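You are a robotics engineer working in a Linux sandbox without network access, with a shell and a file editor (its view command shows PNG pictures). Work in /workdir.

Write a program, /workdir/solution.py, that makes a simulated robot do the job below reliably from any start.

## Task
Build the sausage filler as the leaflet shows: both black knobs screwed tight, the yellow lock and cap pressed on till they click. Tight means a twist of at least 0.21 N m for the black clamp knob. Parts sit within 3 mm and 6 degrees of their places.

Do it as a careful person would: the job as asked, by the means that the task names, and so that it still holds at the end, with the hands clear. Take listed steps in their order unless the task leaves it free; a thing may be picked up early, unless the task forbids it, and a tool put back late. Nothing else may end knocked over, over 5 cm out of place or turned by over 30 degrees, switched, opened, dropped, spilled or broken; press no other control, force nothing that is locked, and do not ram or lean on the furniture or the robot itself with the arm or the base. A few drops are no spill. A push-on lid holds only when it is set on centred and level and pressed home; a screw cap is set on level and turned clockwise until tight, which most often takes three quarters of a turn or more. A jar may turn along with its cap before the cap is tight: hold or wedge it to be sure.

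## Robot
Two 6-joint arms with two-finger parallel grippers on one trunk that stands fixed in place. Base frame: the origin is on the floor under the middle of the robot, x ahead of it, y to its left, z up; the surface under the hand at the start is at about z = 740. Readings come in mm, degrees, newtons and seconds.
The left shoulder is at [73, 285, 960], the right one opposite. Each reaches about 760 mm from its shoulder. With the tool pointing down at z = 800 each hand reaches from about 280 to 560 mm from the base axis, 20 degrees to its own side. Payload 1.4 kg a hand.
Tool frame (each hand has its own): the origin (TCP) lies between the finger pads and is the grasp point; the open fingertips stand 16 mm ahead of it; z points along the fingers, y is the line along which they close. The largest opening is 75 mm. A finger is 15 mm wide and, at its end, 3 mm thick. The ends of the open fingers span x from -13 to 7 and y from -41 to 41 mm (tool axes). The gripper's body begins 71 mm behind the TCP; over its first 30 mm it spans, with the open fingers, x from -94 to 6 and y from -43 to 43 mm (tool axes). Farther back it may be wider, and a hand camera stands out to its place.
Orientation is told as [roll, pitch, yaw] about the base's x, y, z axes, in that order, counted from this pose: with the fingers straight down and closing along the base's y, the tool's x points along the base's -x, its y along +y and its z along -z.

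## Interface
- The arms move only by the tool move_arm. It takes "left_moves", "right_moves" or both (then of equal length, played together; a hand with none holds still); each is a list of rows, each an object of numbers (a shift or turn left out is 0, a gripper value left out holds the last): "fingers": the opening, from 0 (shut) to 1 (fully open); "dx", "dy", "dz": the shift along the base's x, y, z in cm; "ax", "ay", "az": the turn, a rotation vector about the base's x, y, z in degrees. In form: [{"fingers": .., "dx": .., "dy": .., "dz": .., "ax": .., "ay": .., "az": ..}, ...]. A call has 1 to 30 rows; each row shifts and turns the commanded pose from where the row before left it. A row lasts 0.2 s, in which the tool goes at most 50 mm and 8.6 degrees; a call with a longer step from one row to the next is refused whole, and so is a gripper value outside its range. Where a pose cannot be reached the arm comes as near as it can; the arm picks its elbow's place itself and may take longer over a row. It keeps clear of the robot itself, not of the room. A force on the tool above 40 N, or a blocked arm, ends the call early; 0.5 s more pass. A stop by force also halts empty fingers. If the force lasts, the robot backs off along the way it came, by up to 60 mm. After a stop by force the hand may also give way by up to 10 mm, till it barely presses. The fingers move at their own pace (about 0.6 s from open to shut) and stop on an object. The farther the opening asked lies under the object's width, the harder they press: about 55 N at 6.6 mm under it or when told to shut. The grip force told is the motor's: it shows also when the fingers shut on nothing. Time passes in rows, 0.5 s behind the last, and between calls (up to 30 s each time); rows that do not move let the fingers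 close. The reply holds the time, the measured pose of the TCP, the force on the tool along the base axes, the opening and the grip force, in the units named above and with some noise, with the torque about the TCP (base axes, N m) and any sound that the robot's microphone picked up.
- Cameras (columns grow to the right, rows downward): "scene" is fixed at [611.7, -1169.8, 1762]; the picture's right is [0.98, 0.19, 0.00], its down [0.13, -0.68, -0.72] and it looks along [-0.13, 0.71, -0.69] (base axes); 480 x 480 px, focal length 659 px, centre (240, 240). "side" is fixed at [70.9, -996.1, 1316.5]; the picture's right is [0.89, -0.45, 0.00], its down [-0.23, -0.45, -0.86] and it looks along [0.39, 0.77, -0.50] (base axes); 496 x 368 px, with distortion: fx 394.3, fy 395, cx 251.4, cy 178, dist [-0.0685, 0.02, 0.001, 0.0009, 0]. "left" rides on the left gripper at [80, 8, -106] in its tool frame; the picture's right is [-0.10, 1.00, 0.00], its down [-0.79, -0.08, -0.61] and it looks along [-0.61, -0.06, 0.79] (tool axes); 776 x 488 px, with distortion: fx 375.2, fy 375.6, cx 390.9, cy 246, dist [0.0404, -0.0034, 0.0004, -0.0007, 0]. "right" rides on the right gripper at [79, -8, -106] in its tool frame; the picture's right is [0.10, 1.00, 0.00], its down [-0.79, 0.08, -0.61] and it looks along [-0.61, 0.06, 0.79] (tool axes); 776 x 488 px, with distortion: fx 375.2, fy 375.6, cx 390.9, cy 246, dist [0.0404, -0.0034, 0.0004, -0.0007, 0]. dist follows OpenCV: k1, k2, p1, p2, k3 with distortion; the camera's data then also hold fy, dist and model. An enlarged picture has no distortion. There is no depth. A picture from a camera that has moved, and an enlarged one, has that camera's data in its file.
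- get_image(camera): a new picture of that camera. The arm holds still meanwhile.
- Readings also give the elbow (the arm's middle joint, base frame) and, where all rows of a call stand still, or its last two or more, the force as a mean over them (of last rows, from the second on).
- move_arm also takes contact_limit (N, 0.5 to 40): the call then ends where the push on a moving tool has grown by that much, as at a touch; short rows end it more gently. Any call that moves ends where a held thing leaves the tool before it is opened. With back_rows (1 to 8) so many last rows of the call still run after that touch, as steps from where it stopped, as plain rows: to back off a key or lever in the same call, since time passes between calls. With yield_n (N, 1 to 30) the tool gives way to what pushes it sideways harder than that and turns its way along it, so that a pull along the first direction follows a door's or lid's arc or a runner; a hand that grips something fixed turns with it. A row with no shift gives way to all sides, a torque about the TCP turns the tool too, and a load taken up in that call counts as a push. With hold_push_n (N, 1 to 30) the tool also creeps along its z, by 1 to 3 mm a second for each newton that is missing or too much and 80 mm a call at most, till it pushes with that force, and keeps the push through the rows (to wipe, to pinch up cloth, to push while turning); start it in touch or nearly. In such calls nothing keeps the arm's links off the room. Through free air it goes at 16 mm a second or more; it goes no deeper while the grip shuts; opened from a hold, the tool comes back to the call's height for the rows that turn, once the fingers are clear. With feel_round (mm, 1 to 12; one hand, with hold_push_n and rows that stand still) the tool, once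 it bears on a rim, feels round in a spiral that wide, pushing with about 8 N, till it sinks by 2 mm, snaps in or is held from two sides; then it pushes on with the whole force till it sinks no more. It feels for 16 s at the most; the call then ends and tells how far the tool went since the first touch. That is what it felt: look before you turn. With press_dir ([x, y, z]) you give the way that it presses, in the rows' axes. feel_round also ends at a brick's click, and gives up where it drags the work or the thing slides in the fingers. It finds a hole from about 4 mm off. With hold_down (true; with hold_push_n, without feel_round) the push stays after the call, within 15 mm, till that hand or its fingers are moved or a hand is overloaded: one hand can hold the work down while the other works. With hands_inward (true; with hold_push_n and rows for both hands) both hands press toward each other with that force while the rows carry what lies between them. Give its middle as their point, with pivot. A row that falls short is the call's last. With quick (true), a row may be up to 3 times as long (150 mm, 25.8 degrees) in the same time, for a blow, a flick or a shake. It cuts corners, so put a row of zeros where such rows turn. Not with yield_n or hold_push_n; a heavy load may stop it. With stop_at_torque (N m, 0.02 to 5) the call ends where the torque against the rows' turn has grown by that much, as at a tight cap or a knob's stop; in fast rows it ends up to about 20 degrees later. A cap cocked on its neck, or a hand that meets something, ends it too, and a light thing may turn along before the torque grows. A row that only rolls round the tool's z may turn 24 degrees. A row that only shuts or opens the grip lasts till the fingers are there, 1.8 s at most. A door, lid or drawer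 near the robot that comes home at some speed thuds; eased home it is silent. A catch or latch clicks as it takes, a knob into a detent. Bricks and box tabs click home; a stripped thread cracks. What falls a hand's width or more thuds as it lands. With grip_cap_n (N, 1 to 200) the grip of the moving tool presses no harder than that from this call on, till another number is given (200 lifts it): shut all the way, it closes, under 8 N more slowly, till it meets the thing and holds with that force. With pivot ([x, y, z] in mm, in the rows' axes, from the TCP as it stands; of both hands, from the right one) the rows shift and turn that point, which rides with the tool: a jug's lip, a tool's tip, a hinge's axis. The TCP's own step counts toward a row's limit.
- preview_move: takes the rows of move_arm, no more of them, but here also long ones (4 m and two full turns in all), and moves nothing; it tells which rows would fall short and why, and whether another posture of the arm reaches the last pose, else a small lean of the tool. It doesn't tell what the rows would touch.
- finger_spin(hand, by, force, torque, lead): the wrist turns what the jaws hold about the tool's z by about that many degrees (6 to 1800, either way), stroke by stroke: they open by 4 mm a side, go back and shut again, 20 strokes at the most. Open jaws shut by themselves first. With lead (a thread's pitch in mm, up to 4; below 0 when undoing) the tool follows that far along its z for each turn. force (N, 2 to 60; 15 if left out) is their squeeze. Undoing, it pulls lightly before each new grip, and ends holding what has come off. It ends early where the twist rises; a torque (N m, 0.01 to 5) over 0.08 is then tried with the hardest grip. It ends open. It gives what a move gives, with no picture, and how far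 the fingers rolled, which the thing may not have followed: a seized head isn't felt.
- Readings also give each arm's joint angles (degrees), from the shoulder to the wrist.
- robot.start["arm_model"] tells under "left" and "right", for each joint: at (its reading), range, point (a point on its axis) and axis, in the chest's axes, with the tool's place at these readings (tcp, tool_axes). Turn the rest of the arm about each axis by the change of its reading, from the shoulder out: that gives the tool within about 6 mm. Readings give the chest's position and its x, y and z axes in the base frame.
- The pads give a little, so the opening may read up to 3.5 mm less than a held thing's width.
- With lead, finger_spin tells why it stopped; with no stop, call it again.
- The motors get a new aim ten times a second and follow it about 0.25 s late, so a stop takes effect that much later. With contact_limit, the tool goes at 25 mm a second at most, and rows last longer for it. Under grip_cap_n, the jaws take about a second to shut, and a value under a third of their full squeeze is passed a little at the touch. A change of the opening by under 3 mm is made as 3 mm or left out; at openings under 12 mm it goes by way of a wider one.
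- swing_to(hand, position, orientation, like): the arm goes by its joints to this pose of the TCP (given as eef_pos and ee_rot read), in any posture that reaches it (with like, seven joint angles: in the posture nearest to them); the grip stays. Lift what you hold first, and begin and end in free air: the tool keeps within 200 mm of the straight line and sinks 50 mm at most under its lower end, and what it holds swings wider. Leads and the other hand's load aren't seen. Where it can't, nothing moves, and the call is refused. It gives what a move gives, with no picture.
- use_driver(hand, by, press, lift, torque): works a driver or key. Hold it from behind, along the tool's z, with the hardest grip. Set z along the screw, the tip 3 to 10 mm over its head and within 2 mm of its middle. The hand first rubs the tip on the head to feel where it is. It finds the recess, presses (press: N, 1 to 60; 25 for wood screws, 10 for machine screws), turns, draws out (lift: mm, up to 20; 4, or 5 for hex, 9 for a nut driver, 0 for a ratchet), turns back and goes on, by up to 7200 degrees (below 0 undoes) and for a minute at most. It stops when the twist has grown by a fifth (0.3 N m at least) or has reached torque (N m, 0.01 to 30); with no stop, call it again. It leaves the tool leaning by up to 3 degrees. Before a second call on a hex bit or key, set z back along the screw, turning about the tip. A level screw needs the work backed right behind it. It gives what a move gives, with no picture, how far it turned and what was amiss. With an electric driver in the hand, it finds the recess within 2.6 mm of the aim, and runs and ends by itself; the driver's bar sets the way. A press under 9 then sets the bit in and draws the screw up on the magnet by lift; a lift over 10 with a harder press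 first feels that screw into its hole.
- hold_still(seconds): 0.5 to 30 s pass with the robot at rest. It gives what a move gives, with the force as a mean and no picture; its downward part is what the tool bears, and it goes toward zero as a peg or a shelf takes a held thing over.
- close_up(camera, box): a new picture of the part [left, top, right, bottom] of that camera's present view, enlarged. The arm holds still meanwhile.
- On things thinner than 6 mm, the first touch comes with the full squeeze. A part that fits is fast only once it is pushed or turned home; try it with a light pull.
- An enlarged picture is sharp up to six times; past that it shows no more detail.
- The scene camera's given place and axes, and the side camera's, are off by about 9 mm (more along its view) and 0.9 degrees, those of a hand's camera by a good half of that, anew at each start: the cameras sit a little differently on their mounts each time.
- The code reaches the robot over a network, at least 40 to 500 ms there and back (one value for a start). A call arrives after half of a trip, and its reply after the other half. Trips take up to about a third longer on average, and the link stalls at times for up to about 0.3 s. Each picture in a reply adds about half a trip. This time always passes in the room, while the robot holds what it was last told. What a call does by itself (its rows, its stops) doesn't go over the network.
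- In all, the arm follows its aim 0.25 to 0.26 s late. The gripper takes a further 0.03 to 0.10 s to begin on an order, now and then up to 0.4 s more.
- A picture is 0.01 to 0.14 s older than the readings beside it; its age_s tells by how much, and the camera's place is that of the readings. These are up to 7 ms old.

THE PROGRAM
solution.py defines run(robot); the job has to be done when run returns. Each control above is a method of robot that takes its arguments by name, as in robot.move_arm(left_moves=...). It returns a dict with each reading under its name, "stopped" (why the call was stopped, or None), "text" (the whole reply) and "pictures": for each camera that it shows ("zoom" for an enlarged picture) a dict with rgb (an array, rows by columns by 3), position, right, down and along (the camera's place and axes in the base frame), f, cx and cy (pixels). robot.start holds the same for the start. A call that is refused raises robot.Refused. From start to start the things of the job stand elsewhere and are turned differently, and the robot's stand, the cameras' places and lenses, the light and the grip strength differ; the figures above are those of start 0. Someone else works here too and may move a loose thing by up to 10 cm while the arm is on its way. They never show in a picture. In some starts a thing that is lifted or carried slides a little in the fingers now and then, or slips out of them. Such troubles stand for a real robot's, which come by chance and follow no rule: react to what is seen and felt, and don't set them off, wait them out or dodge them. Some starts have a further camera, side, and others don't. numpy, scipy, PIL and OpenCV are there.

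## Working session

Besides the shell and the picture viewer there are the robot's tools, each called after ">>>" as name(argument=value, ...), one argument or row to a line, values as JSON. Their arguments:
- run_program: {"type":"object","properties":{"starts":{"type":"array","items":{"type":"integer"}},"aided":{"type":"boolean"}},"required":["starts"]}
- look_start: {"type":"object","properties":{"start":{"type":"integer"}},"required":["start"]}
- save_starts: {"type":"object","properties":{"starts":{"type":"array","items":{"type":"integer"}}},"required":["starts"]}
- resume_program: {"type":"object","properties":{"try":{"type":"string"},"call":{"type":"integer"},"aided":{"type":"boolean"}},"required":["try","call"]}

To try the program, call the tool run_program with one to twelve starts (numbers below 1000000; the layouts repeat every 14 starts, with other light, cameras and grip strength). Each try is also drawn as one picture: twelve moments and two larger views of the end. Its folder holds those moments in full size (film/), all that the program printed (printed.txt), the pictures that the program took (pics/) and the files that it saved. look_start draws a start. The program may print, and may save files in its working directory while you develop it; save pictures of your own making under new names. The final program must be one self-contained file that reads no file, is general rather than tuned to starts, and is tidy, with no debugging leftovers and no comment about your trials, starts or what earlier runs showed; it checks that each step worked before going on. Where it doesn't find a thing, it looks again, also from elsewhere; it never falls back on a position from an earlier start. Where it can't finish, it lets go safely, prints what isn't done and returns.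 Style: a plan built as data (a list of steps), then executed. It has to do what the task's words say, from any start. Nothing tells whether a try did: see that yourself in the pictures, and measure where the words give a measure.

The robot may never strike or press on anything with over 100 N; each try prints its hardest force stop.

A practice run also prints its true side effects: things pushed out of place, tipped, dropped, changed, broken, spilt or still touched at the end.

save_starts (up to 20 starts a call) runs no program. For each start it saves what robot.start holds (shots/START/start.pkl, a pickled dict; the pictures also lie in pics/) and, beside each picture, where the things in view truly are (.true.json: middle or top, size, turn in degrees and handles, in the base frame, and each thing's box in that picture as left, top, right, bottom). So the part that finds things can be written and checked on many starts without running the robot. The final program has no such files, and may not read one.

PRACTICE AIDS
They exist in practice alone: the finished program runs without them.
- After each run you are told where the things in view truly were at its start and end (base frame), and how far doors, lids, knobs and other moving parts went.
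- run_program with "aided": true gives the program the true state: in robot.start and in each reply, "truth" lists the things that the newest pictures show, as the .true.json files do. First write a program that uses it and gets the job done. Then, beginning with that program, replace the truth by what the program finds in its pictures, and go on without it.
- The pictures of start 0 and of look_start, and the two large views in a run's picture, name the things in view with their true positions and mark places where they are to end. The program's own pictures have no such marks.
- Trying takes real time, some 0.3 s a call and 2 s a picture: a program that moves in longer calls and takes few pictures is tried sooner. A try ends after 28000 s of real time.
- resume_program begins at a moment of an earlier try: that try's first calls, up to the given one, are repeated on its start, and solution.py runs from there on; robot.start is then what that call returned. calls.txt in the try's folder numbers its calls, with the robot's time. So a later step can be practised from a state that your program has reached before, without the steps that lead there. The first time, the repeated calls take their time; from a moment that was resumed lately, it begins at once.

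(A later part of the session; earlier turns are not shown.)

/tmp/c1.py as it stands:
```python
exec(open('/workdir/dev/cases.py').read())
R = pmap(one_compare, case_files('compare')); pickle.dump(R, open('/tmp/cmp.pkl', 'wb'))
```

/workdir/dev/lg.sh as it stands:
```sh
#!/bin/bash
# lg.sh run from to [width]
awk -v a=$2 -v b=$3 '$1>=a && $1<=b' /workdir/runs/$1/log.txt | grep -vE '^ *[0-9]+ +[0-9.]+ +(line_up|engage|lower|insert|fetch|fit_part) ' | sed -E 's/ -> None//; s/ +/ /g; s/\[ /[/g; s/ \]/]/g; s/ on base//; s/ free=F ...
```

```bash
cd /workdir; dev/lg.sh 043_start41 439 620 230 | grep -E "compare|stir|engage|take|!!!!|inspect|press" | sed -E 's/compare (left|right) yellow lock \[[^]]*\]( None)? -> /cmp /; s/base \[[^]]*\]//; s/stir [a-z]* \[[^]]*\]/stir/; s/ dq.*F/ F/' | cut -c1-150 | head -24; for d in runs/04[13]_*; do grep -B1 "inspect .* yellow lock" $d/log.txt | grep compare | sed -E 's/.*true/true/; s/base \[[^]]*\]//' | cut -c1-80; done; grep -n -A9 "^def lock_shape" src/c_parts.py
```

```text
 439 938 !!!! Setback: the yellow lock does not go in engage < insert < fit_part < do
 476 1010.8 take yellow lock Move(left tilt 0->0 cost 1.5 rough)
 486 1033.2 =take -> True opening 39.1
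 492 1045.7 take yellow lock Move(left tilt 26->64 cost 5.0)
 502 1061.5 =take -> True opening 39.1
 510 1083 cmp True sup 0.68/910 0.74/272 true [0.2 -52.9 88] relerr [0.5 -0.7 0.8]  tilt 1.4/2 yaw -0.3/0
 516 1090.4 cmp True sup 0.73/578 0.91/224 true [-1.2 -60.6 76] relerr [0.2 -0.1 1.1]  tilt 0.6/0 yaw -0.1/0
 520 1105.1 stir offset [4.7 -1.9 6.2 -0.8 -0.6 0.5] F [-4 2 7]
 528 1112.9 cmp True sup 0.68/553 0.79/136 true [-3.1 -59.3 74] relerr [1.5 2 -0.6]  tilt 0.6/1 yaw -0.4/-1
 535 1132.6 stir offset [5 -1.7 5.2 -0.8 -0.5 0.4] F [-3 2 8]
 543 1139.7 cmp True sup 0.82/554 0.65/128 true [-3 -61.5 76] relerr [-3.1 1.6 -0.4]  tilt 6.6/1 yaw -0.3/-1
 549 1160.7 stir offset [2.4 0.8 4.4 -0.7 0.2 0.2] F [-3 0 8]
 557 1171.7 cmp True sup 0.72/474 0.72/240 true [2 -62.2 79] relerr [-4.7 -1.2 2.4]  tilt 8.1/8 yaw -0.6/-2
 562 1190.9 stir offset [-1.5 -1.4 8.2 -0.4 0.1 -0.4] F [-3 -0 8]
 569 1196.8 cmp True sup 0.74/536 0.84/186 true [5.9 -58.9 74] relerr [-1.5 -1.3 1.9]  tilt 0.5/1 yaw -1.3/-2
 576 1216.8 stir offset [-1.9 0.3 2.1 0 0.5 -0.8] F [0 -3 4]
 576 1216.8 =engage -> [0 -59 59.6] offset [-1.9 0.3 2.1 0 0.5 -0.8]
 583 1221.8 cmp True sup 0.71/714 0.80/330 true [0.5 -59.6 68] relerr [-1.2 -0 1.9]  tilt 1.3/0 yaw -0.8/-1
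 583 1221.8 inspect left yellow lock  -> True hue 0.64/55 0.80/55 0.58/77 0.60/77
 583 1221.8 do press yellow lock
 583 1221.8 press press yellow lock
 599 1261 take blue ring Move(left tilt 41->41 cost 2.9)
 614 1290.1 =take -> True opening 15.6
true [ -5.2 -61.8  74. ] relerr [ 5.5  0.1 -8.3]  tilt 2.9/180 yaw 6.2/-173
true [ -1.5 -60.1  74. ] relerr [ 1.5  0.9 -5.7]  tilt 1.5/180 yaw 1.2/-179
true [  0.2 -59.7  68. ] relerr [-0.   0.8  0.2]  tilt 0.2/0 yaw 179.6/179
true [  0.4 -58.3  68. ] relerr [-0.3 -0.6  0.3]  tilt 0.2/0 yaw -179.8/-180
true [ -0.2 -58.9  68. ] relerr [0.3 0.  0.4]  tilt 1.4/0 yaw -1.1/-1
true [ -0.3 -58.9  68. ] relerr [0.4 0.  0.5]  tilt 0.6/0 yaw -179.5/-180
true [ -1.2 -59.1  68. ] relerr [1.2 0.2 0.3]  tilt 0.5/0 yaw -179.0/-179
true [  0.  -59.4  68. ] relerr [-0.2  0.9  0.3]  tilt 0.6/0 yaw -0.2/0
true [  0.2 -59.8  68. ] relerr [-0.4  0.9  0.3]  tilt 0.3/0 yaw -0.2/0
true [  0.4 -59.5  68. ] relerr [-0.2  0.6  0.2]  tilt 0.4/0 yaw -179.5/-180
true [  0.1 -59.2  68. ] relerr [0.1 0.2 0.4]  tilt 0.5/0 yaw 179.4/-180
true [ -0.5 -58.9  68. ] relerr [ 0.2  0.2 -1.6]  tilt 1.4/0 yaw -0.3/-1
true [ -0.3 -58.3  68. ] relerr [ 0.3 -0.4  0.3]  tilt 0.8/0 yaw -0.1/0
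true [ -0.  -58.7  68. ] relerr [-0.2 -0.4  0.3]  tilt 0.7/0 yaw -0.3/-1
true [ -0.7 -58.2  68. ] relerr [ 0.5 -0.2  0.3]  tilt 0.6/0 yaw -0.4/-1
true [ -0.5 -58.8  68. ] relerr [0.5 0.2 0.2]  tilt 0.3/0 yaw 0.0/0
true [  0.3 -58.9  68. ] relerr [-0.8 -0.1  0.2]  tilt 0.4/0 yaw -179.6/-179
true [  0.5 -59.6  68. ] relerr [-1.2 -0.   1.9]  tilt 1.3/0 yaw -0.8/-1
59:def lock_shape():
60-    edges = [rectangle(20, 6.45, 0), rectangle(20, 6.45, 18.05), rectangle(18, 4.45, 20.05), uprights(20, 6.45, 0, 18),
61-             rectangle(17.65, 2.5, -6.05), rectangle(16.65, 1.5, -7.05), uprights(17.65, 2.5, -6, 0)]
62-    return Shape([slab(19.8, 6.25, 0.2, 18), slab(18, 4.45, 18, 19.9), slab(17.45, 2.3, -6.1, 0.2)], edges)
63-
64-
65-def ring_shape(radius, bore, top, bottom=0.0):
66-    edges = [circle(r, z) for r in (radius, bore) for z in (bottom, top)]
67-    walls = [(0, 0, bottom, top, radius, radius)] if top - bottom > 8 else []
68-    return Shape([Tube(radius - 0.1, bottom, top, bore + 0.1)], edges, walls)
```

```bash
cd /workdir && wc -l src/*.py && ls /tmp/cmp.pkl -la 2>/dev/null; ps aux | grep c1.py | head -3; cat /tmp/c2.py
```

```text
   102 src/a_geometry.py
   173 src/b_shapes.py
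   249 src/c_parts.py
   242 src/d_vision.py
   229 src/e_arm.py
    95 src/f_calibration.py
    82 src/i_rig.py
   113 src/j_survey.py
   262 src/k_scene.py
   527 src/l_planning.py
   744 src/m_skills.py
    59 src/n_plan.py
  2877 total
-rw-r--r-- 1 agent agent 70913 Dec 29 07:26 /tmp/cmp.pkl
exec(open('/workdir/dev/cases.py').read())
R = pickle.load(open('/tmp/cmp.pkl', 'rb')); print(len(R), 'cpu %.1f' % np.mean([r['cpu'] for r in R]))
for k in sorted({(r['kind'], r['held']) for r in R}):
    some = [r for r in R if (r['kind'], r['held']) == k]; e = np.array([r['e'] for r in some]); good = [r for r in some if np.abs(r['e']).max() < 2]
    print('%-12s %d n=%2d bad=%2d rms %s work %s part %s' % (*k, len(some), len(some) - len(good), np.sqrt(np.mean([r['e'] ** 2 for r in good], 0)), *(np.percentile([r['sup'][i][0] * 100 for r in good], (0, 10, 50)).astype(int) for i in (0, 1))))
seen = {}
for r in R:
    if not np.abs(r['e']).max() < 2 or not r['ok']:
        k = tag(r['f']).split(':')[0], r['kind']; seen[k] = seen.get(k, 0) + 1
        if seen[k] <= 3: print(tag(r['f']), r['kind'], r['held'], r['ok'], r['e'], sups(r['sup']), r['base'], r['tilt'])
```

```bash
cd /workdir && cat src/a_geometry.py src/e_arm.py
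```

```text
"""Builds the sausage filler of the leaflet with two arms, guided by the hand cameras.

Lengths are in mm and angles in degrees. A pose is a 4 x 4 matrix.
"""
import contextlib
import copy
import functools
import heapq
import itertools
import re
from dataclasses import dataclass, replace

import cv2
import numpy as np
from scipy.optimize import least_squares
from scipy.sparse.csgraph import dijkstra
from scipy.spatial.transform import Rotation

cv2.setNumThreads(1)

TABLE = 740.0
UP = np.array([0.0, 0.0, 1.0])
FINGERS_DOWN = np.diag([-1.0, 1.0, -1.0, 1.0])
CHANCE = np.random.default_rng(0)


class Setback(Exception):
    """Something did not go as meant; the step may be tried again."""


class Stuck(Setback):
    """No way was found to move a part; the hands are empty."""


# ---------------------------------------------------------------- poses

def pose(rotation=None, position=(0, 0, 0)):
    out = np.eye(4)
    if rotation is not None:
        out[:3, :3] = rotation
    out[:3, 3] = position
    return out


def shift(x=0.0, y=0.0, z=0.0):
    return pose(None, (x, y, z))


def turn(axis, angle):
    """The turn about the x, y or z axis."""
    i, j = {"x": (1, 2), "y": (2, 0), "z": (0, 1)}[axis]
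    out = np.eye(4)
    out[i, i] = out[j, j] = np.cos(np.radians(angle))
    out[j, i] = np.sin(np.radians(angle))
    out[i, j] = -out[j, i]
    return out


def inverse(a):
    return pose(a[:3, :3].T, -a[:3, :3].T @ a[:3, 3])


def carry(a, points):
    return np.asarray(points, float) @ a[:3, :3].T + a[:3, 3]


def nudged(a, step):
    """Pose a after a shift and a turn about its own origin, both in the outer axes."""
    spin = cv2.Rodrigues(np.radians(np.asarray(step[3:], float)))[0]
    return pose(spin @ a[:3, :3], a[:3, 3] + step[:3])


def between(a, b):
    """The step that takes pose a to pose b."""
    spin = Rotation.from_matrix(b[:3, :3] @ a[:3, :3].T).as_rotvec(degrees=True)
    return np.r_[b[:3, 3] - a[:3, 3], spin]


def norm(v):
    return float(np.linalg.norm(v))


def unit(v):
    return v / norm(v)


def wrap(angle, period=360.0):
    return (angle + period / 2) % period - period / 2


def bearing(v):
    return float(np.degrees(np.arctan2(v[1], v[0])))


def lean(a):
    """How far the z axis of a pose is from the vertical."""
    return float(np.degrees(np.arccos(np.clip(a[2, 2], -1, 1))))


def hand_at(position, heading=0.0, tilt=0.0):
    """A tool pose with the camera looking along the heading and the fingers tilted that way."""
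    return shift(*position) @ turn("z", heading) @ turn("y", -tilt) @ FINGERS_DOWN


# ---------------------------------------------------------------- the arms

SHOULDER = np.array([60.0, 300.0, 960.0])
REACH_OUT, UPPER_ARM, FOREARM, WRIST, ELBOW_BEND = 20.0, 264.0, 252.2, 74.1, 13.76
TOOL = np.array([44.0, 0.0, 166.2])
LOWEST = np.array([-148.0, -88.0, 2.0, -88.0, 2.0, -118.0])
HIGHEST = np.array([173.0, 118.0, 175.0, 88.0, 178.0, 118.0])
PLAY = np.array([0.3, 0.5, 0.5, 0.5, 0.58, 0.58])
USUAL_LAG = np.c_[PLAY, np.tile((0.055, -0.02, 0), (6, 1))]
NUDGES = np.vstack([np.zeros(6), 0.01 * np.eye(6)])
STIFFNESS = np.array([40.0, 45.0, 55.0, 10.0, 10.0, 9.0])
BACKLASH = np.array([0.16, 0.07, 0.02, 0.02, 0.05, 0.06])
OTHER_FINGER = np.diag([1.0, -1.0, 1.0, 1.0])
WIDEST = 75.0


def turns(axis, angles):
    i, j = ((1, 2), (2, 0), (0, 1))[axis]
    angles = np.radians(angles)
    out = np.zeros(np.shape(angles) + (3, 3))
    out[..., axis, axis] = 1
    out[..., i, i] = out[..., j, j] = np.cos(angles)
    out[..., j, i] = np.sin(angles)
    out[..., i, j] = -out[..., j, i]
    return out


def chain(side, joints):
    """The tool's poses, and the places of the shoulder, the elbow, the two wrist joints and the wrist's motor."""
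    q = np.moveaxis(np.asarray(joints, float), -1, 0)
    swing = turns(2, -side * q[0])
    shoulder = SHOULDER * (1, side, 1) + REACH_OUT * swing[..., 0]
    elbow = shoulder + UPPER_ARM * (swing @ turns(1, q[1]))[..., 2]
    wrist = elbow + FOREARM * (swing @ turns(1, q[1] + q[2] - ELBOW_BEND))[..., 2]
    pitch = swing @ turns(1, q[1] + q[2] + q[3])
    knuckle = wrist + WRIST * pitch[..., 2]
    tool = np.zeros(q.shape[1:] + (4, 4))
    tool[..., :3, :3] = pitch @ turns(0, side * (90 - q[4])) @ turns(2, -side * q[5])
    tool[..., :3, 3] = knuckle + tool[..., :3, :3] @ TOOL
    tool[..., 3, 3] = 1
    return tool, np.stack([shoulder, elbow, wrist, knuckle, knuckle - 58 * pitch[..., 0]], -2)


def solve(side, tools):
    """The joint angles that give the tool's poses; NaN where they are out of reach."""
    tools = np.asarray(tools, float)
    knuckle = tools[..., :3, 3] - tools[..., :3, :3] @ TOOL - SHOULDER * (1, side, 1)
    swing = np.degrees(np.arctan2(knuckle[..., 1], knuckle[..., 0]))
    rest = turns(2, -swing) @ tools[..., :3, :3]
    pitch = np.degrees(np.arctan2(rest[..., 0, 2], rest[..., 2, 2])) % 360
    rest = turns(1, -pitch) @ rest
    sway = np.degrees(np.arctan2(-rest[..., 1, 2], rest[..., 2, 2]))
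    spin = np.degrees(np.arctan2(-rest[..., 0, 1], rest[..., 0, 0]))
    out = np.hypot(knuckle[..., 0], knuckle[..., 1]) - REACH_OUT - WRIST * np.sin(np.radians(pitch))
    up = knuckle[..., 2] - WRIST * np.cos(np.radians(pitch))
    cosine = (out ** 2 + up ** 2 - UPPER_ARM ** 2 - FOREARM ** 2) / (2 * UPPER_ARM * FOREARM)
    bend = np.arccos(np.where(np.abs(cosine) <= 1, cosine, np.nan))
    lift = np.degrees(np.arctan2(out, up) - np.arctan2(FOREARM * np.sin(bend), UPPER_ARM + FOREARM * np.cos(bend)))
    elbow = np.degrees(bend) + ELBOW_BEND
    return np.stack([-side * swing, lift, elbow, pitch - lift - elbow, 90 - side * sway, -side * spin], -1)


def headroom(joints):
    """How many degrees the joints keep from their limits and from a stretched elbow."""
    lowest = np.maximum(LOWEST, (-80, -88, ELBOW_BEND + 8, -88, 12, -118))
    highest = np.minimum(HIGHEST, (100, 118, 175, 88, 168, 118))
    return np.nan_to_num(np.minimum(joints - lowest, highest - joints).min(-1), nan=-90)


def hand_points():
    """Points of one finger, its pad on y = 0, and of the rest of the hand, in the tool's axes."""
    finger = [(x, y, z) for z in spaced(-62, 16)
              for x in spaced(np.interp(z, (-52, -41, 16), (-96, -59, -5)), 6.5, 8)
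              for y in (0, np.interp(z, (-54, -11, 15), (25.5, 7.7, 3.1)))]
    return np.array(finger), np.vstack([solid.skin(14) for solid in HOUSING.solids])


FINGER_POINTS, HOUSING_POINTS = hand_points()


def hand_skin(opening):
    finger = FINGER_POINTS + (0, opening / 2, 0)
    return np.vstack([finger, finger * (1, -1, 1), HOUSING_POINTS])


class Arm:
    """What is known of one arm. Its joints' readings are off by the offsets and lag behind their aim."""

    def __init__(self, name, start):
        self.name, self.side = name, 1 if name == "left" else -1
        self.shoulder = SHOULDER * (1, self.side, 1)
        self.offsets, self.root = np.zeros(6), np.eye(4)
        self.lag, self.doubt = USUAL_LAG.copy(), np.tile(np.diag([0.15, 0.025, 0.025, 0.15]) ** 2, (6, 1, 1))
        self.held = self.grip = self.aim = self.push = None
        self.read(start, True)
        picture = start["pictures"][name]
        self.mount = self.seen_mount = self.told_mount = inverse(chain(self.side, self.reading)[0]) @ camera_pose(picture)
        self.lens = picture["f"], np.array([picture["cx"], picture["cy"]]), np.array(picture["rgb"].shape[1::-1], float)

    def read(self, reply, reset):
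        rotation = Rotation.from_euler("xyz", reply[self.name + "_ee_rot"], degrees=True).as_matrix()
        self.reading = np.delete(np.array(reply[self.name + "_joint angles"], float), 2)
        self.opening = float(reply[self.name + "_gripper_width"])
        self.force = np.array(reply[self.name + "_force"], float)
        self.torque = np.array(reply[self.name + "_ft_torque"], float)
        self.locate(pose(rotation, reply[self.name + "_eef_pos"]) @ FINGERS_DOWN, reset)

    def locate(self, told_tool, reset=False):
        reading = solve(self.side, told_tool)
        if np.isfinite(reading).all():
            self.reading = reading
        if reset:
            self.aim, self.push, self.astray = self.reading.copy(), np.zeros(6), True
        self.sensed = self.reading + BACKLASH * np.clip((self.reading - self.aim + self.push) / (0.8 * PLAY), -1, 1)
        if self.held is not None:
            self.held.at = self.tool @ self.grip

    def hold(self, part, at):
        """Takes the part to be in the fingers at that pose, turned about a round part's axis as before."""
        if part.kind.symmetry is ROUND:
            at = at @ turn("z", bearing((inverse(at) @ part.at)[:, 0]))
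        self.held, self.grip, part.at = part, inverse(self.tool) @ at, at

    @property
    def joints(self):
        return self.sensed + self.offsets

    @property
    def tool(self):
        return self.tools(self.joints)

    def tools(self, joints):
        return self.root @ chain(self.side, joints)[0]

    def solve(self, tools):
        return solve(self.side, inverse(self.root) @ tools)

    def posture(self, swing, radius, tilt, twist=0.0, height=990.0):
        """The joints for a hand in the arm's own plane, turned about its axis by the twist."""
        spot = self.shoulder * (1, 1, 0) + carry(turn("z", swing), (radius, 0, height))
        return solve(self.side, hand_at(spot, swing, tilt) @ turn("z", -twist))

    def hand(self):
        """The fingers and the palm as bodies."""
        tool, gap = self.tool, shift(0, self.opening / 2)
        return [Body(BLADE, tool @ gap), Body(BLADE, tool @ OTHER_FINGER @ gap), Body(PALM, tool)]

    def view(self, picture):
        view = View(picture, Body(None, self.tool @ self.mount))
        view.screen(self.hand())
        return view

    def rates(self, joints, point):
        """How a point given in the tool's axes moves with each joint, in mm a degree."""
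        moved = self.tools(joints[..., None, :] + NUDGES)
        places = moved[..., :3, :3] @ point + moved[..., :3, 3]
        return (places[..., 1:, :] - places[..., :1, :]) / 0.01

    def give(self, joints, force, point=(0, 0, 0)):
        """How far the aim must lie beyond the joints for the tool to push with that force."""
        torques = (self.rates(joints, np.array(point, float)) @ np.asarray(force, float)[..., None])[..., 0]
        return torques * np.degrees(1) ** 2 / 1000 / STIFFNESS

    def aims(self, path, force=(0, 0, 0)):
        """The aims that draw the joints along a path in spite of their friction, their load and a force to exert."""
        pushes = self.give(path, force, (0, 0, 0) if self.held is None else self.grip[:3, 3])
        if self.held is not None:
            pushes += self.give(path, self.held.kind.weight * UP, carry(self.grip, self.held.kind.centre))
        pushes = self.push + np.minimum(np.arange(1, len(path) + 1) / min(len(path), 3), 1)[:, None] * (pushes - self.push)
        moves = np.diff(np.vstack([self.joints, path]), axis=0)
        down, up = ((self.lag_terms(path, way) * self.lag).sum(-1) + way * BACKLASH for way in (-1, 1))
        lead = (self.aim - self.push + self.offsets - self.joints).clip(down[0] - 0.2, up[0] + 0.2)
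        done, out = np.zeros(6), []
        for k, move in enumerate(moves):
            done = np.where(done * move < 0, 0, done) + move
            lead = np.where(done > 0.08, up[k], np.where(done < -0.08, down[k], lead))
            out.append(path[k] - self.offsets + lead)
        self.driven, self.push = np.sign(done) * (np.abs(done) > 0.08), pushes[-1]
        return np.array(out) + pushes

    def lag_terms(self, joints, way):
        """What a joint's lag is made of when it is driven that way: friction, friction under load, sag and bias."""
        tools, places = chain(self.side, joints[..., None, :] + NUDGES)
        energy = places[..., 2] @ (0, 9, 9, 3.5, 0) + 10 * (tools[..., 2, :] @ (-44, 0, -110, 1))
        load = (energy[..., :1] - energy[..., 1:]) / 0.01 * np.degrees(1) ** 2 / 1000 / STIFFNESS
        return np.stack(np.broadcast_arrays(way, way * np.abs(load), load, 1), -1)

    def learn(self):
        """Learns from what the joints that were just driven through free air fell short by."""
        terms = self.lag_terms(self.joints, self.driven)
        usual, bound = (terms * USUAL_LAG).sum(1), 0.55 + 0.05 * np.abs(terms[:, 2])
        short = np.clip(self.aim - self.push - self.reading, usual - bound, usual + bound)
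        for k in np.flatnonzero(self.driven):
            spread = self.doubt[k] @ terms[k]
            gain = spread / (terms[k] @ spread + 0.2 ** 2)
            self.lag[k] += gain * (short[k] - terms[k] @ self.lag[k])
            self.doubt[k] += np.diag([0.05, 0, 0, 0.06]) ** 2 - np.outer(gain, spread)

    def rows(self, aims):
        """The rows that lead through these aims, split where a step would be too long."""
        rows, tools = [], chain(self.side, np.vstack([self.aim, aims]))[0]
        for a, b in zip(tools, tools[1:]):
            step = between(a, b) * (0.1, 0.1, 0.1, 1, 1, 1)
            count = int(max(norm(step[:3]) / 4.9, norm(step[3:]) / 8.5)) + 1
            rows += [dict(zip(("dx", "dy", "dz", "ax", "ay", "az"), (step / count).tolist()))] * count
        return rows


def paced(side, paths, pace):
    """Spreads joint paths of equal length over rows, with a soft start and end; pace is in mm a row."""
    costs = []
    for arm_side, path in zip(side, paths):
        tools = chain(arm_side, path)[0]
        steps = np.array([between(a, b) for a, b in zip(tools, tools[1:])])
        costs += [np.linalg.norm(steps[:, :3], axis=1), 6.5 * np.linalg.norm(steps[:, 3:], axis=1),
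                  5.0 * np.abs(np.diff(path, axis=0)).max(1)]
    covered = np.r_[0, np.cumsum(np.max(costs, 0) + 1e-9)]
    count = int(np.ceil(covered[-1] / pace))
    speeds = np.r_[0.35, 0.7, np.ones(count - 2), 0.7, 0.35] if count > 2 else np.ones(max(count, 1))
    marks = np.cumsum(speeds) / speeds.sum() * covered[-1]
    return [np.stack([np.interp(marks, covered, column) for column in path.T], 1) for path in paths]


def joined(*corners):
    """A fine path through joint angles."""
    parts = [np.linspace(a, b, int(np.abs(b - a).max() / 2) + 2)[1:] for a, b in zip(corners, corners[1:])]
    return np.vstack([corners[0], *parts])
```

```bash
cd /workdir && cat src/m_skills.py | sed -n 1,380p
```

```text
# ---------------------------------------------------------------- looking closely

def refit(views, body, others, reach, guesses=(), level=False):
    """Corrects a body's pose, or one of some further guesses at it, that may be off by the reach.

    Gives the support of its edges, and their number.
    """
    view, tries = views[-1], []
    for guess in (body.at, *guesses):
        start = Body(body.shape, guess)
        ray = unit(start.middle - view.eye)
        for step in [np.zeros(3), *slide(view, start, others, reach)[:3]]:
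            step = step - level * ray * step[2] * ray[2] / max(ray[2] ** 2, 0.3)
            trial = Body(body.shape, shift(*step) @ guess, body.slack)
            support, count = fit(views, [trial], others, (3, 1.5, 0.7, 0.5))[0]
            tries.append((support * count / (count + 12) - 0.006 * norm(trial.middle - body.middle), support, count, trial.at))
    _, support, count, body.at = max(tries, key=lambda item: item[0])
    return support, count


def reconciled(step, own, other):
    """Shifts of the work and of a part that may square two cameras' views, when the other sees the part off by a step.

    Each camera is least sure along its own line of sight.
    """
    across, aside = (way - other * (way @ other) for way in (step, own))
    found = [0 * step]
    for gap in (own * (across @ aside) / (aside @ aside + 0.05), step, across, across - 3.5 * other, across + 3.5 * other):
        if all(norm(gap - old) > 1.5 for old in found):
            found.append(gap)
    return [(-gap, 0 * gap) for gap in found] + [(0 * step, step)] * (norm(step) > 1.5)


def borne_out(support, count):
    """Whether so much support of so many edges is more than chance would give."""
    return support > 0.33 + 12 / (count + 18)


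def nearest_turn(kind, at, wanted):
    """Of the poses that look like this one, the one that is turned most like the wanted one."""
    if kind.symmetry is ROUND:
        return at @ turn("z", bearing((inverse(at) @ wanted)[:, 0]))
    return min(at @ kind.symmetry, key=lambda other: norm(between(other, wanted)[3:]))


def grips_well(arm, grip):
    return abs(arm.opening - grip.width + 1.5) < 4


def sits_well(offset, step):
    """Whether a part that far from its seat lies on it, or only as far over it as a later push or turn will take it."""
    return norm(offset[:2]) < 2.8 and -3 < offset[2] < step.stop + 3 and norm(offset[3:5]) < (3 if step.drop else 5.5)


def box(body, margin):
    return carry(body.at, around(body.shape.middle, (body.shape.high - body.shape.low) / 2 + margin))


# ---------------------------------------------------------------- the work

ATTEMPTS = 6
# How a part may swing about the pads that hold it.
PIVOTS = np.array([shift(z=10) @ turn("y", swing) @ shift(z=-10) for swing in (-10, -5, 5, 10)])
# The flange's way into its slot: x, y and height from the slot's mouth, its roll, and the force on it.
SIDLE = ((6, -2.8, 6, 8, None), (6, -2.8, -3, 8, (0, 0, -0.5)), (6, 1, -3, 8, (0, 2, -1)), (-5, 1, -5, 8, (-4, 1.5, -1)),
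         (-3, 0.5, -11, 5, (-2.5, 0.5, -1.5)), (0, 0, -16, 0, (0, 0, -0.5)))


class Builder:
    """Does the steps of the plan."""

    def __init__(self, robot):
        self.rig, self.scene, self.watcher, self.move = Rig(robot), None, None, None
        self.arms, self.troubled = self.rig.arms, False
        self.troubles = Setback, robot.Refused, ValueError, cv2.error

    def do(self, step):
        """Does a step; after a setback it backs out, looks round and tries again. Tells whether it is done."""
        for attempt in range(ATTEMPTS):
            try:
                self.troubled = attempt > 0
                if self.troubled:
                    self.back_out()
                    self.look_round()
                getattr(self, step.action)(step)
                return True
            except self.troubles as setback:
                print(f"Setback: {setback}.")
        return False

    def back_out(self):
        """Lifts both hands clear, puts back what they hold and brings them to rest."""
        for arm in self.arms:
            move = self.move if arm.held else None
            if move and not grips_well(arm, move.grip):
                arm.held = None
            self.rig.follow({arm: np.array([arm.joints] * 2)}, free=False)
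            if not arm.held and arm.opening > 4:
                self.rig.fingers(arm, freed(move.grip) if move else arm.opening + 8)
            self.rise(arm, 130 if arm.held else np.clip(TABLE + 290 - arm.tool[2, 3], 0, 60))
        if any(arm.held for arm in self.arms):
            self.move.grip.cost += 1
            self.lay_down(replace(self.move, goal=self.move.source), self.move.grip.approach)
        self.rest()

    def rest(self, step=None):
        """Brings both hands up and away from the work."""
        arm = self.rig.other(self.watcher or self.arms[0])
        if self.scene:
            self.travel(arm, rest_posture(arm))

    def give_up(self):
        """Puts down what the hands hold and brings them clear, as far as that can be done."""
        for _ in range(3):
            with contextlib.suppress(*self.troubles):
                return self.back_out()

    # ---- getting about

    def drive(self, arm, goal):
        """Brings an arm to these joint angles round all that is in its way. Tells whether there is such a way."""
        for margin, pace in ((16, 26 if arm.held else 34), (4, 14)):
            way = route(arm, goal, [*self.scene.obstacles(arm.held), Limb(self.rig.other(arm))], margin)
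            if way and not self.rig.follow({arm: joined(*way)}, pace):
                raise Setback(f"the {arm.name} hand was stopped on its way")
            if way:
                if arm.astray:
                    self.rig.regain(arm)
                return True
        return False

    def retire(self, arm):
        return np.abs(arm.joints - rest_posture(arm)).max() < 5 or self.drive(arm, rest_posture(arm))

    def travel(self, arm, goal):
        """Brings an arm to these joint angles, the other one out of its way first."""
        other, self.watcher = self.rig.other(arm), None
        if not self.retire(other) and not (self.retire(arm) and self.retire(other)):
            raise Setback(f"there is no free way for the {other.name} hand")
        if np.abs(arm.joints - goal).max() > 0.5 and not self.drive(arm, goal):
            if not (self.retire(arm) and self.drive(arm, goal)):
                raise Setback(f"there is no free way for the {arm.name} hand")

    def spread(self, arm, gap):
        """Sets the gap of the empty fingers, after drawing back if they lack the room."""
        if abs(gap - arm.opening) > 3:
            if min(clearance(arm, arm.joints, opening, self.scene.obstacles())[0]
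                   for opening in np.linspace(arm.opening, gap, 8)) < 8:
                self.travel(arm, rest_posture(arm))
            self.rig.fingers(arm, gap)

    def glide(self, arm, tool, pace=10.0, **options):
        """Moves the tool along a straight line. Tells whether the move ran to its end."""
        path = straight(arm, arm.tool, tool)
        if headroom(path).min() < -1.5:
            raise Setback(f"the {arm.name} hand cannot reach there")
        return self.rig.follow({arm: path}, pace, **options)

    def rise(self, arm, height, pace=10.0):
        """Moves the tool straight up, or down, as far as the arm allows."""
        path = arm.solve(np.array([shift(z=z) @ arm.tool for z in np.linspace(0, height, int(abs(height) / 5) + 2)]))
        path = path[np.minimum.accumulate(headroom(path)) > min(headroom(path[0]) - 0.5, 1)]
        return len(path) < 2 or self.rig.follow({arm: path}, pace, free=False)

    def settle(self, arm, tool, point, tolerance, tries=6, free=True):
        """Corrects the joints' stick and slip till a point of the tool would meet its goal by the shoulder's lift alone.

        The wrist, whose steps are the finest, stands in for the other joints where it can.
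        """
        for _ in range(tries):
            rates, wanted = arm.rates(arm.joints, point), arm.solve(tool) - arm.joints
            if not np.isfinite(wanted).all():
                raise Setback(f"the {arm.name} hand cannot reach there")
            for idle in ([0, 2, 5], [0, 2], [0], [2], []):
                moves = wanted.copy()
                moves[idle] = 0
                moves[[1, 3, 4]] += np.linalg.solve(rates[[1, 3, 4]].T, (wanted - moves) @ rates)
                twist = between(arm.tools(arm.joints + moves), tool)[3:]
                if norm(twist[:2]) < 1.2 and abs(twist[2]) < 0.8:
                    break
            moves[1] *= abs(moves[1] * rates[1, 2]) > 1.8
            if not moves[[0, 1, 2, 5]].any() and norm(moves @ rates) < tolerance:
                return
            if not self.rig.follow({arm: arm.joints + [0 * moves, moves]}, 5, free=free) or norm(arm.force) > 25:
                raise Setback(f"the {arm.name} hand meets something")

    def dipped(self, arm, joints, point, depth):
        """The joints after the shoulder alone has lowered a point of the tool by that much."""
        return joints - (0, depth / arm.rates(joints, point)[1, 2], 0, 0, 0, 0)

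    # ---- seeing

    def survey(self, step):
        """Learns the arms' errors and finds all things."""
        for arm in self.arms:
            if arm.opening < WIDEST - 3:
                self.rig.fingers(arm, WIDEST)
        measure_cameras(self.rig)
        shots = sweep(self.rig)
        scene = Scene(calibrate_on_base(self.rig, spot_base(shots)[:2, 3]))
        scene.take_in(shots)
        self.scene = scene

    def look_round(self):
        """Finds the base and the loose parts anew."""
        scene = self.scene
        if scene:
            for arm in self.arms:
                self.spread(arm, 0)
            top = max(body.skin[:, 2].max() for body in (scene.base, *scene.parts))
            shots = sweep(self.rig, CHANCE.uniform(-10, 10), top + 47)
            scene.move_base(spot_base(shots, scene.work().shape))
            scene.take_in(shots)

    def overlook(self, arm):
        """Finds the base anew from above, near where it is taken to be."""
        middle = carry(self.scene.base.at, (0, 0, 50))
        choices = vantages(arm, middle, (280, 450), (-15, 35))
        choices = choices[arm.tools(choices)[:, 2, 3] > 1000]
        for goal in choices[np.argsort(strain(arm, choices))[:30:10]]:
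            self.travel(arm, goal)
            view = self.rig.look(arm)
            support, camera = sight_base(view, middle[:2])
            if support > 0.7 and norm(between(view.camera.at @ inverse(camera), self.scene.base.at)[3:]) < 90:
                return self.scene.move_base(levelled(view.camera.at @ inverse(camera)))
        raise Setback("the base is not where it was")

    def sight(self, arm, part, reach):
        """Corrects a lying part's pose by a close view. Tells whether it is there."""
        view = self.rig.look(arm, box(part, reach))
        ray = unit(part.middle - view.eye)
        unsure = reach > 10 and ray[2] > -0.6 and part.kind is not PISTON
        guesses = [shift(*away * ray[:2]) @ part.at for away in (-14, -7, 7, 14) if unsure]
        if part.kind is LOCK and reach > 10:
            guesses += [at @ shift(z=20) @ turn("y", 180) for at in (part.at, *guesses)]
        seen, others = Body(part.shape, part.at, (4, 4, 2, 0.06, 0.06, 8)), self.scene.bodies(part)
        support, count = refit([view], seen, others, reach, guesses, True)
        if part.kind is WASHER and on_map(self.scene.wood, seen.skin).any():
            tipped = Body(part.shape, seen.at, (3, 3, 1.5, 5, 5, 1))
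            leaning_poses = [shift(*seen.at[:2, 3], TABLE + 4.2) @ spin @ turn("x", 21) for spin in spins(8)]
            better = refit([view], tipped, others, 5, leaning_poses, True)
            if better[0] > support + 0.05 and lean(tipped.at) > 8:
                support, count = better
                seen.at = part.stance = nearest_turn(WASHER, tipped.at, part.at)
        found = borne_out(support, count)
        if found:
            part.at = seen.at
        if found and part.kind is PISTON:
            self.sight_square(arm, part)
        return found

    def sight_square(self, arm, piston):
        """Corrects the piston's turn by a close look at its spindle's square end."""
        view = self.rig.look(arm, carry(piston.at, around((0, 0, 165), (12, 12, 18))))
        tries = [Body(SPINDLE_END, piston.at @ turn("z", spin), (2, 2, 2, 0.1, 0.1, 5)) for spin in range(-45, 45, 15)]
        best = max(tries, key=lambda end: refit([view], end, arm.hand(), 5)[0])
        piston.at = piston.at @ turn("z", bearing((inverse(piston.at) @ best.at)[:, 0]))

    def sight_held(self, arm, reach, view=None):
        """Corrects the held part's pose in the fingers. Tells whether it was made out."""
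        view, back = copy.copy(view or self.rig.look(arm, box(arm.held, reach))), inverse(arm.tool)
        view.camera = Body(None, arm.mount)
        others = [Body(body.shape, back @ body.at) for body in (*arm.hand(), *self.scene.bodies(arm.held))]
        seen = Body(arm.held.shape, arm.grip, (1.5, 0.5, 1.5, 1, 3, 1))
        found = borne_out(*refit([view], seen, others, reach, PIVOTS @ arm.grip))
        if found:
            arm.hold(arm.held, arm.tool @ seen.at)
        return found

    def sight_work(self, arm, reach=10):
        """Corrects the pose of the base and all that is built on it. Tells whether it was made out."""
        work = self.scene.work()
        support, count = refit([self.rig.look(arm)], work, [*arm.hand(), *self.scene.loose], reach)
        if support > 0.55 and count > 100:
            self.scene.move_base(work.at)
        return support > 0.55 and count > 100

    def watch(self, arm, spot, sink):
        """Brings the other hand's camera to where it sees this hand's work, if there is such a place."""
        watcher = self.rig.other(arm)
        self.spread(watcher, 0)
        for post in watch_posts(watcher, arm, self.scene, carry(self.scene.base.at, spot), sink)[:4]:
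            with contextlib.suppress(Setback):
                if self.drive(watcher, post):
                    self.watcher = watcher
                    return

    def compare(self, arm, part, spot, host=None):
        """Looks at the work and at a part by it, most closely round a spot, and corrects both poses.

        A host is a built-in part whose seat is corrected too. Tells whether all was made out.
        """
        scene, rig = self.scene, self.rig
        close = around(carry(scene.base.at, spot), np.array([1, 1, 0.5]) * min(part.shape.reach + 8, 50))
        views = [rig.look(arm), rig.look(arm, close)]
        if part is arm.held:
            self.sight_held(arm, 4, views[part.shape.reach < 50])
        work, seen = scene.work(part), Body(part.shape, part.at, (1, 1, 1, 1, 1, 1) if part is arm.held else (3, 3, 3, 3, 3, 4))
        others = [*arm.hand(), *(body for body in scene.loose if body is not part)]
        moved = copy.copy(work)
        support, count = refit(views[:1], moved, [seen, *others], 10)
        work.at = moved.at if support > 0.62 and count > 100 else work.at
        camera, starts = Body(None, np.eye(4)), [np.zeros((2, 3))]
        if self.watcher:
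            far = [rig.look(self.watcher, np.vstack([box(scene.base, 0), box(part, 0)])), rig.look(self.watcher, close)]
            moved = Body(work.shape, work.at, (5, 5, 5, 0.4, 0.4, 0.7))
            refit(far[:1], moved, [seen, *others], 16)
            camera = far[0].camera = far[1].camera = Body(None, work.at @ inverse(moved.at) @ far[0].camera.at)
            moved = Body(part.shape, seen.at, (2, 2, 2, 1, 1, 1))
            pivoted = arm.tool @ PIVOTS @ inverse(arm.tool) @ seen.at
            refit(far, moved, [work, *others], 9, pivoted if part is arm.held and part.shape.reach > 40 else ())
            views, step, camera.slack = views + far, moved.middle - seen.middle, (5, 5, 5, 0.4, 0.4, 0.4)
            seen.at = shift(*-step) @ moved.at if norm(between(seen.at, moved.at)[3:5]) > 2.5 else seen.at
            starts = reconciled(step, *(unit(close.mean(0) - view.eye) for view in views[::2]))
        poses, tries = (work.at, camera.at, seen.at), []
        for of_work, of_part in starts:
            work.at, camera.at, seen.at = (shift(*step) @ at for step, at in zip((of_work, of_work, of_part), poses))
            supports = fit(views, [work, seen], others, (2.5, 1.2, 0.6))
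            tries.append((supports[0][0] + supports[1][0], supports, work.at, seen.at, camera.at))
        _, supports, work.at, seen.at, camera.at = max(tries, key=lambda item: item[0])
        if supports[0][0] < 0.58 or not all(borne_out(*support) for support in supports):
            return False
        if host:
            upright = work.at @ nudged(host.place, between(host.place, host.seat) * (0, 0, 0, 0, 0, 1))
            work.shape, moved = scene.work(host).shape, Body(host.shape, upright, (0.4, 0.4, 0.3, 0.2, 0.2, 3))
            if borne_out(*fit(views, [work, seen, moved], others, (2, 1, 0.5))[2]):
                host.seat = inverse(work.at) @ moved.at
        scene.move_base(work.at)
        if part is arm.held:
            arm.hold(part, seen.at)
        else:
            part.at = nearest_turn(part.kind, seen.at, part.at)
        return True

    # ---- taking and setting down

    def take(self, part, move):
        """Picks a part up. Tells whether it lay as the move expects; if not, the move has to be planned anew."""
        arm, grip = move.arm, move.grip
        self.move, part.at, part.stance = move, move.source, move.source
        self.spread(arm, grip.opening)
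        grip.cost += 1
        self.travel(arm, arm.solve(shift(z=HOVER) @ part.at @ grip.approach))
        grip.cost -= 1
        if not self.sight(arm, part, 16):
            raise Setback(f"the {part.kind.name} is not where it was")
        change = between(move.source, part.at)
        if norm(change[:3]) > 12 or norm(change[3:]) > 7:
            part.lay(part.at)
            return False
        grip.cost += 1
        self.glide(arm, shift(z=16) @ part.at @ grip.approach)
        self.sight(arm, part, 5)
        self.grasp(arm, part, grip, HOVER)
        grip.cost -= 1
        return True

    def grasp(self, arm, part, grip, height):
        """Comes down on a part from just above it, shuts the fingers and lifts it by that height."""
        tool = part.at @ grip.approach
        self.settle(arm, shift(z=16) @ tool, np.zeros(3), 2.0, 2)
        self.glide(arm, tool, 6)
        self.settle(arm, tool, np.zeros(3), 2.2, 3)
        self.rig.fingers(arm, 0)
        if not grips_well(arm, grip):
            raise Setback(f"the fingers missed the {part.kind.name}")
        held = inverse(arm.tool) @ tool @ inverse(grip.tool)
        arm.hold(part, arm.tool @ nudged(held, between(held, inverse(grip.tool)) * (0, 1, 0, 1, 0, 1)))
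        self.rise(arm, height)
        if not self.sight_held(arm, 6) or not grips_well(arm, grip):
            raise Setback(f"the {part.kind.name} is not in the fingers")

    def let_go(self, arm, grip, height):
        arm.held = None
        self.glide(arm, arm.tool, free=False)
        self.rig.fingers(arm, freed(grip))
        self.rise(arm, height)
```

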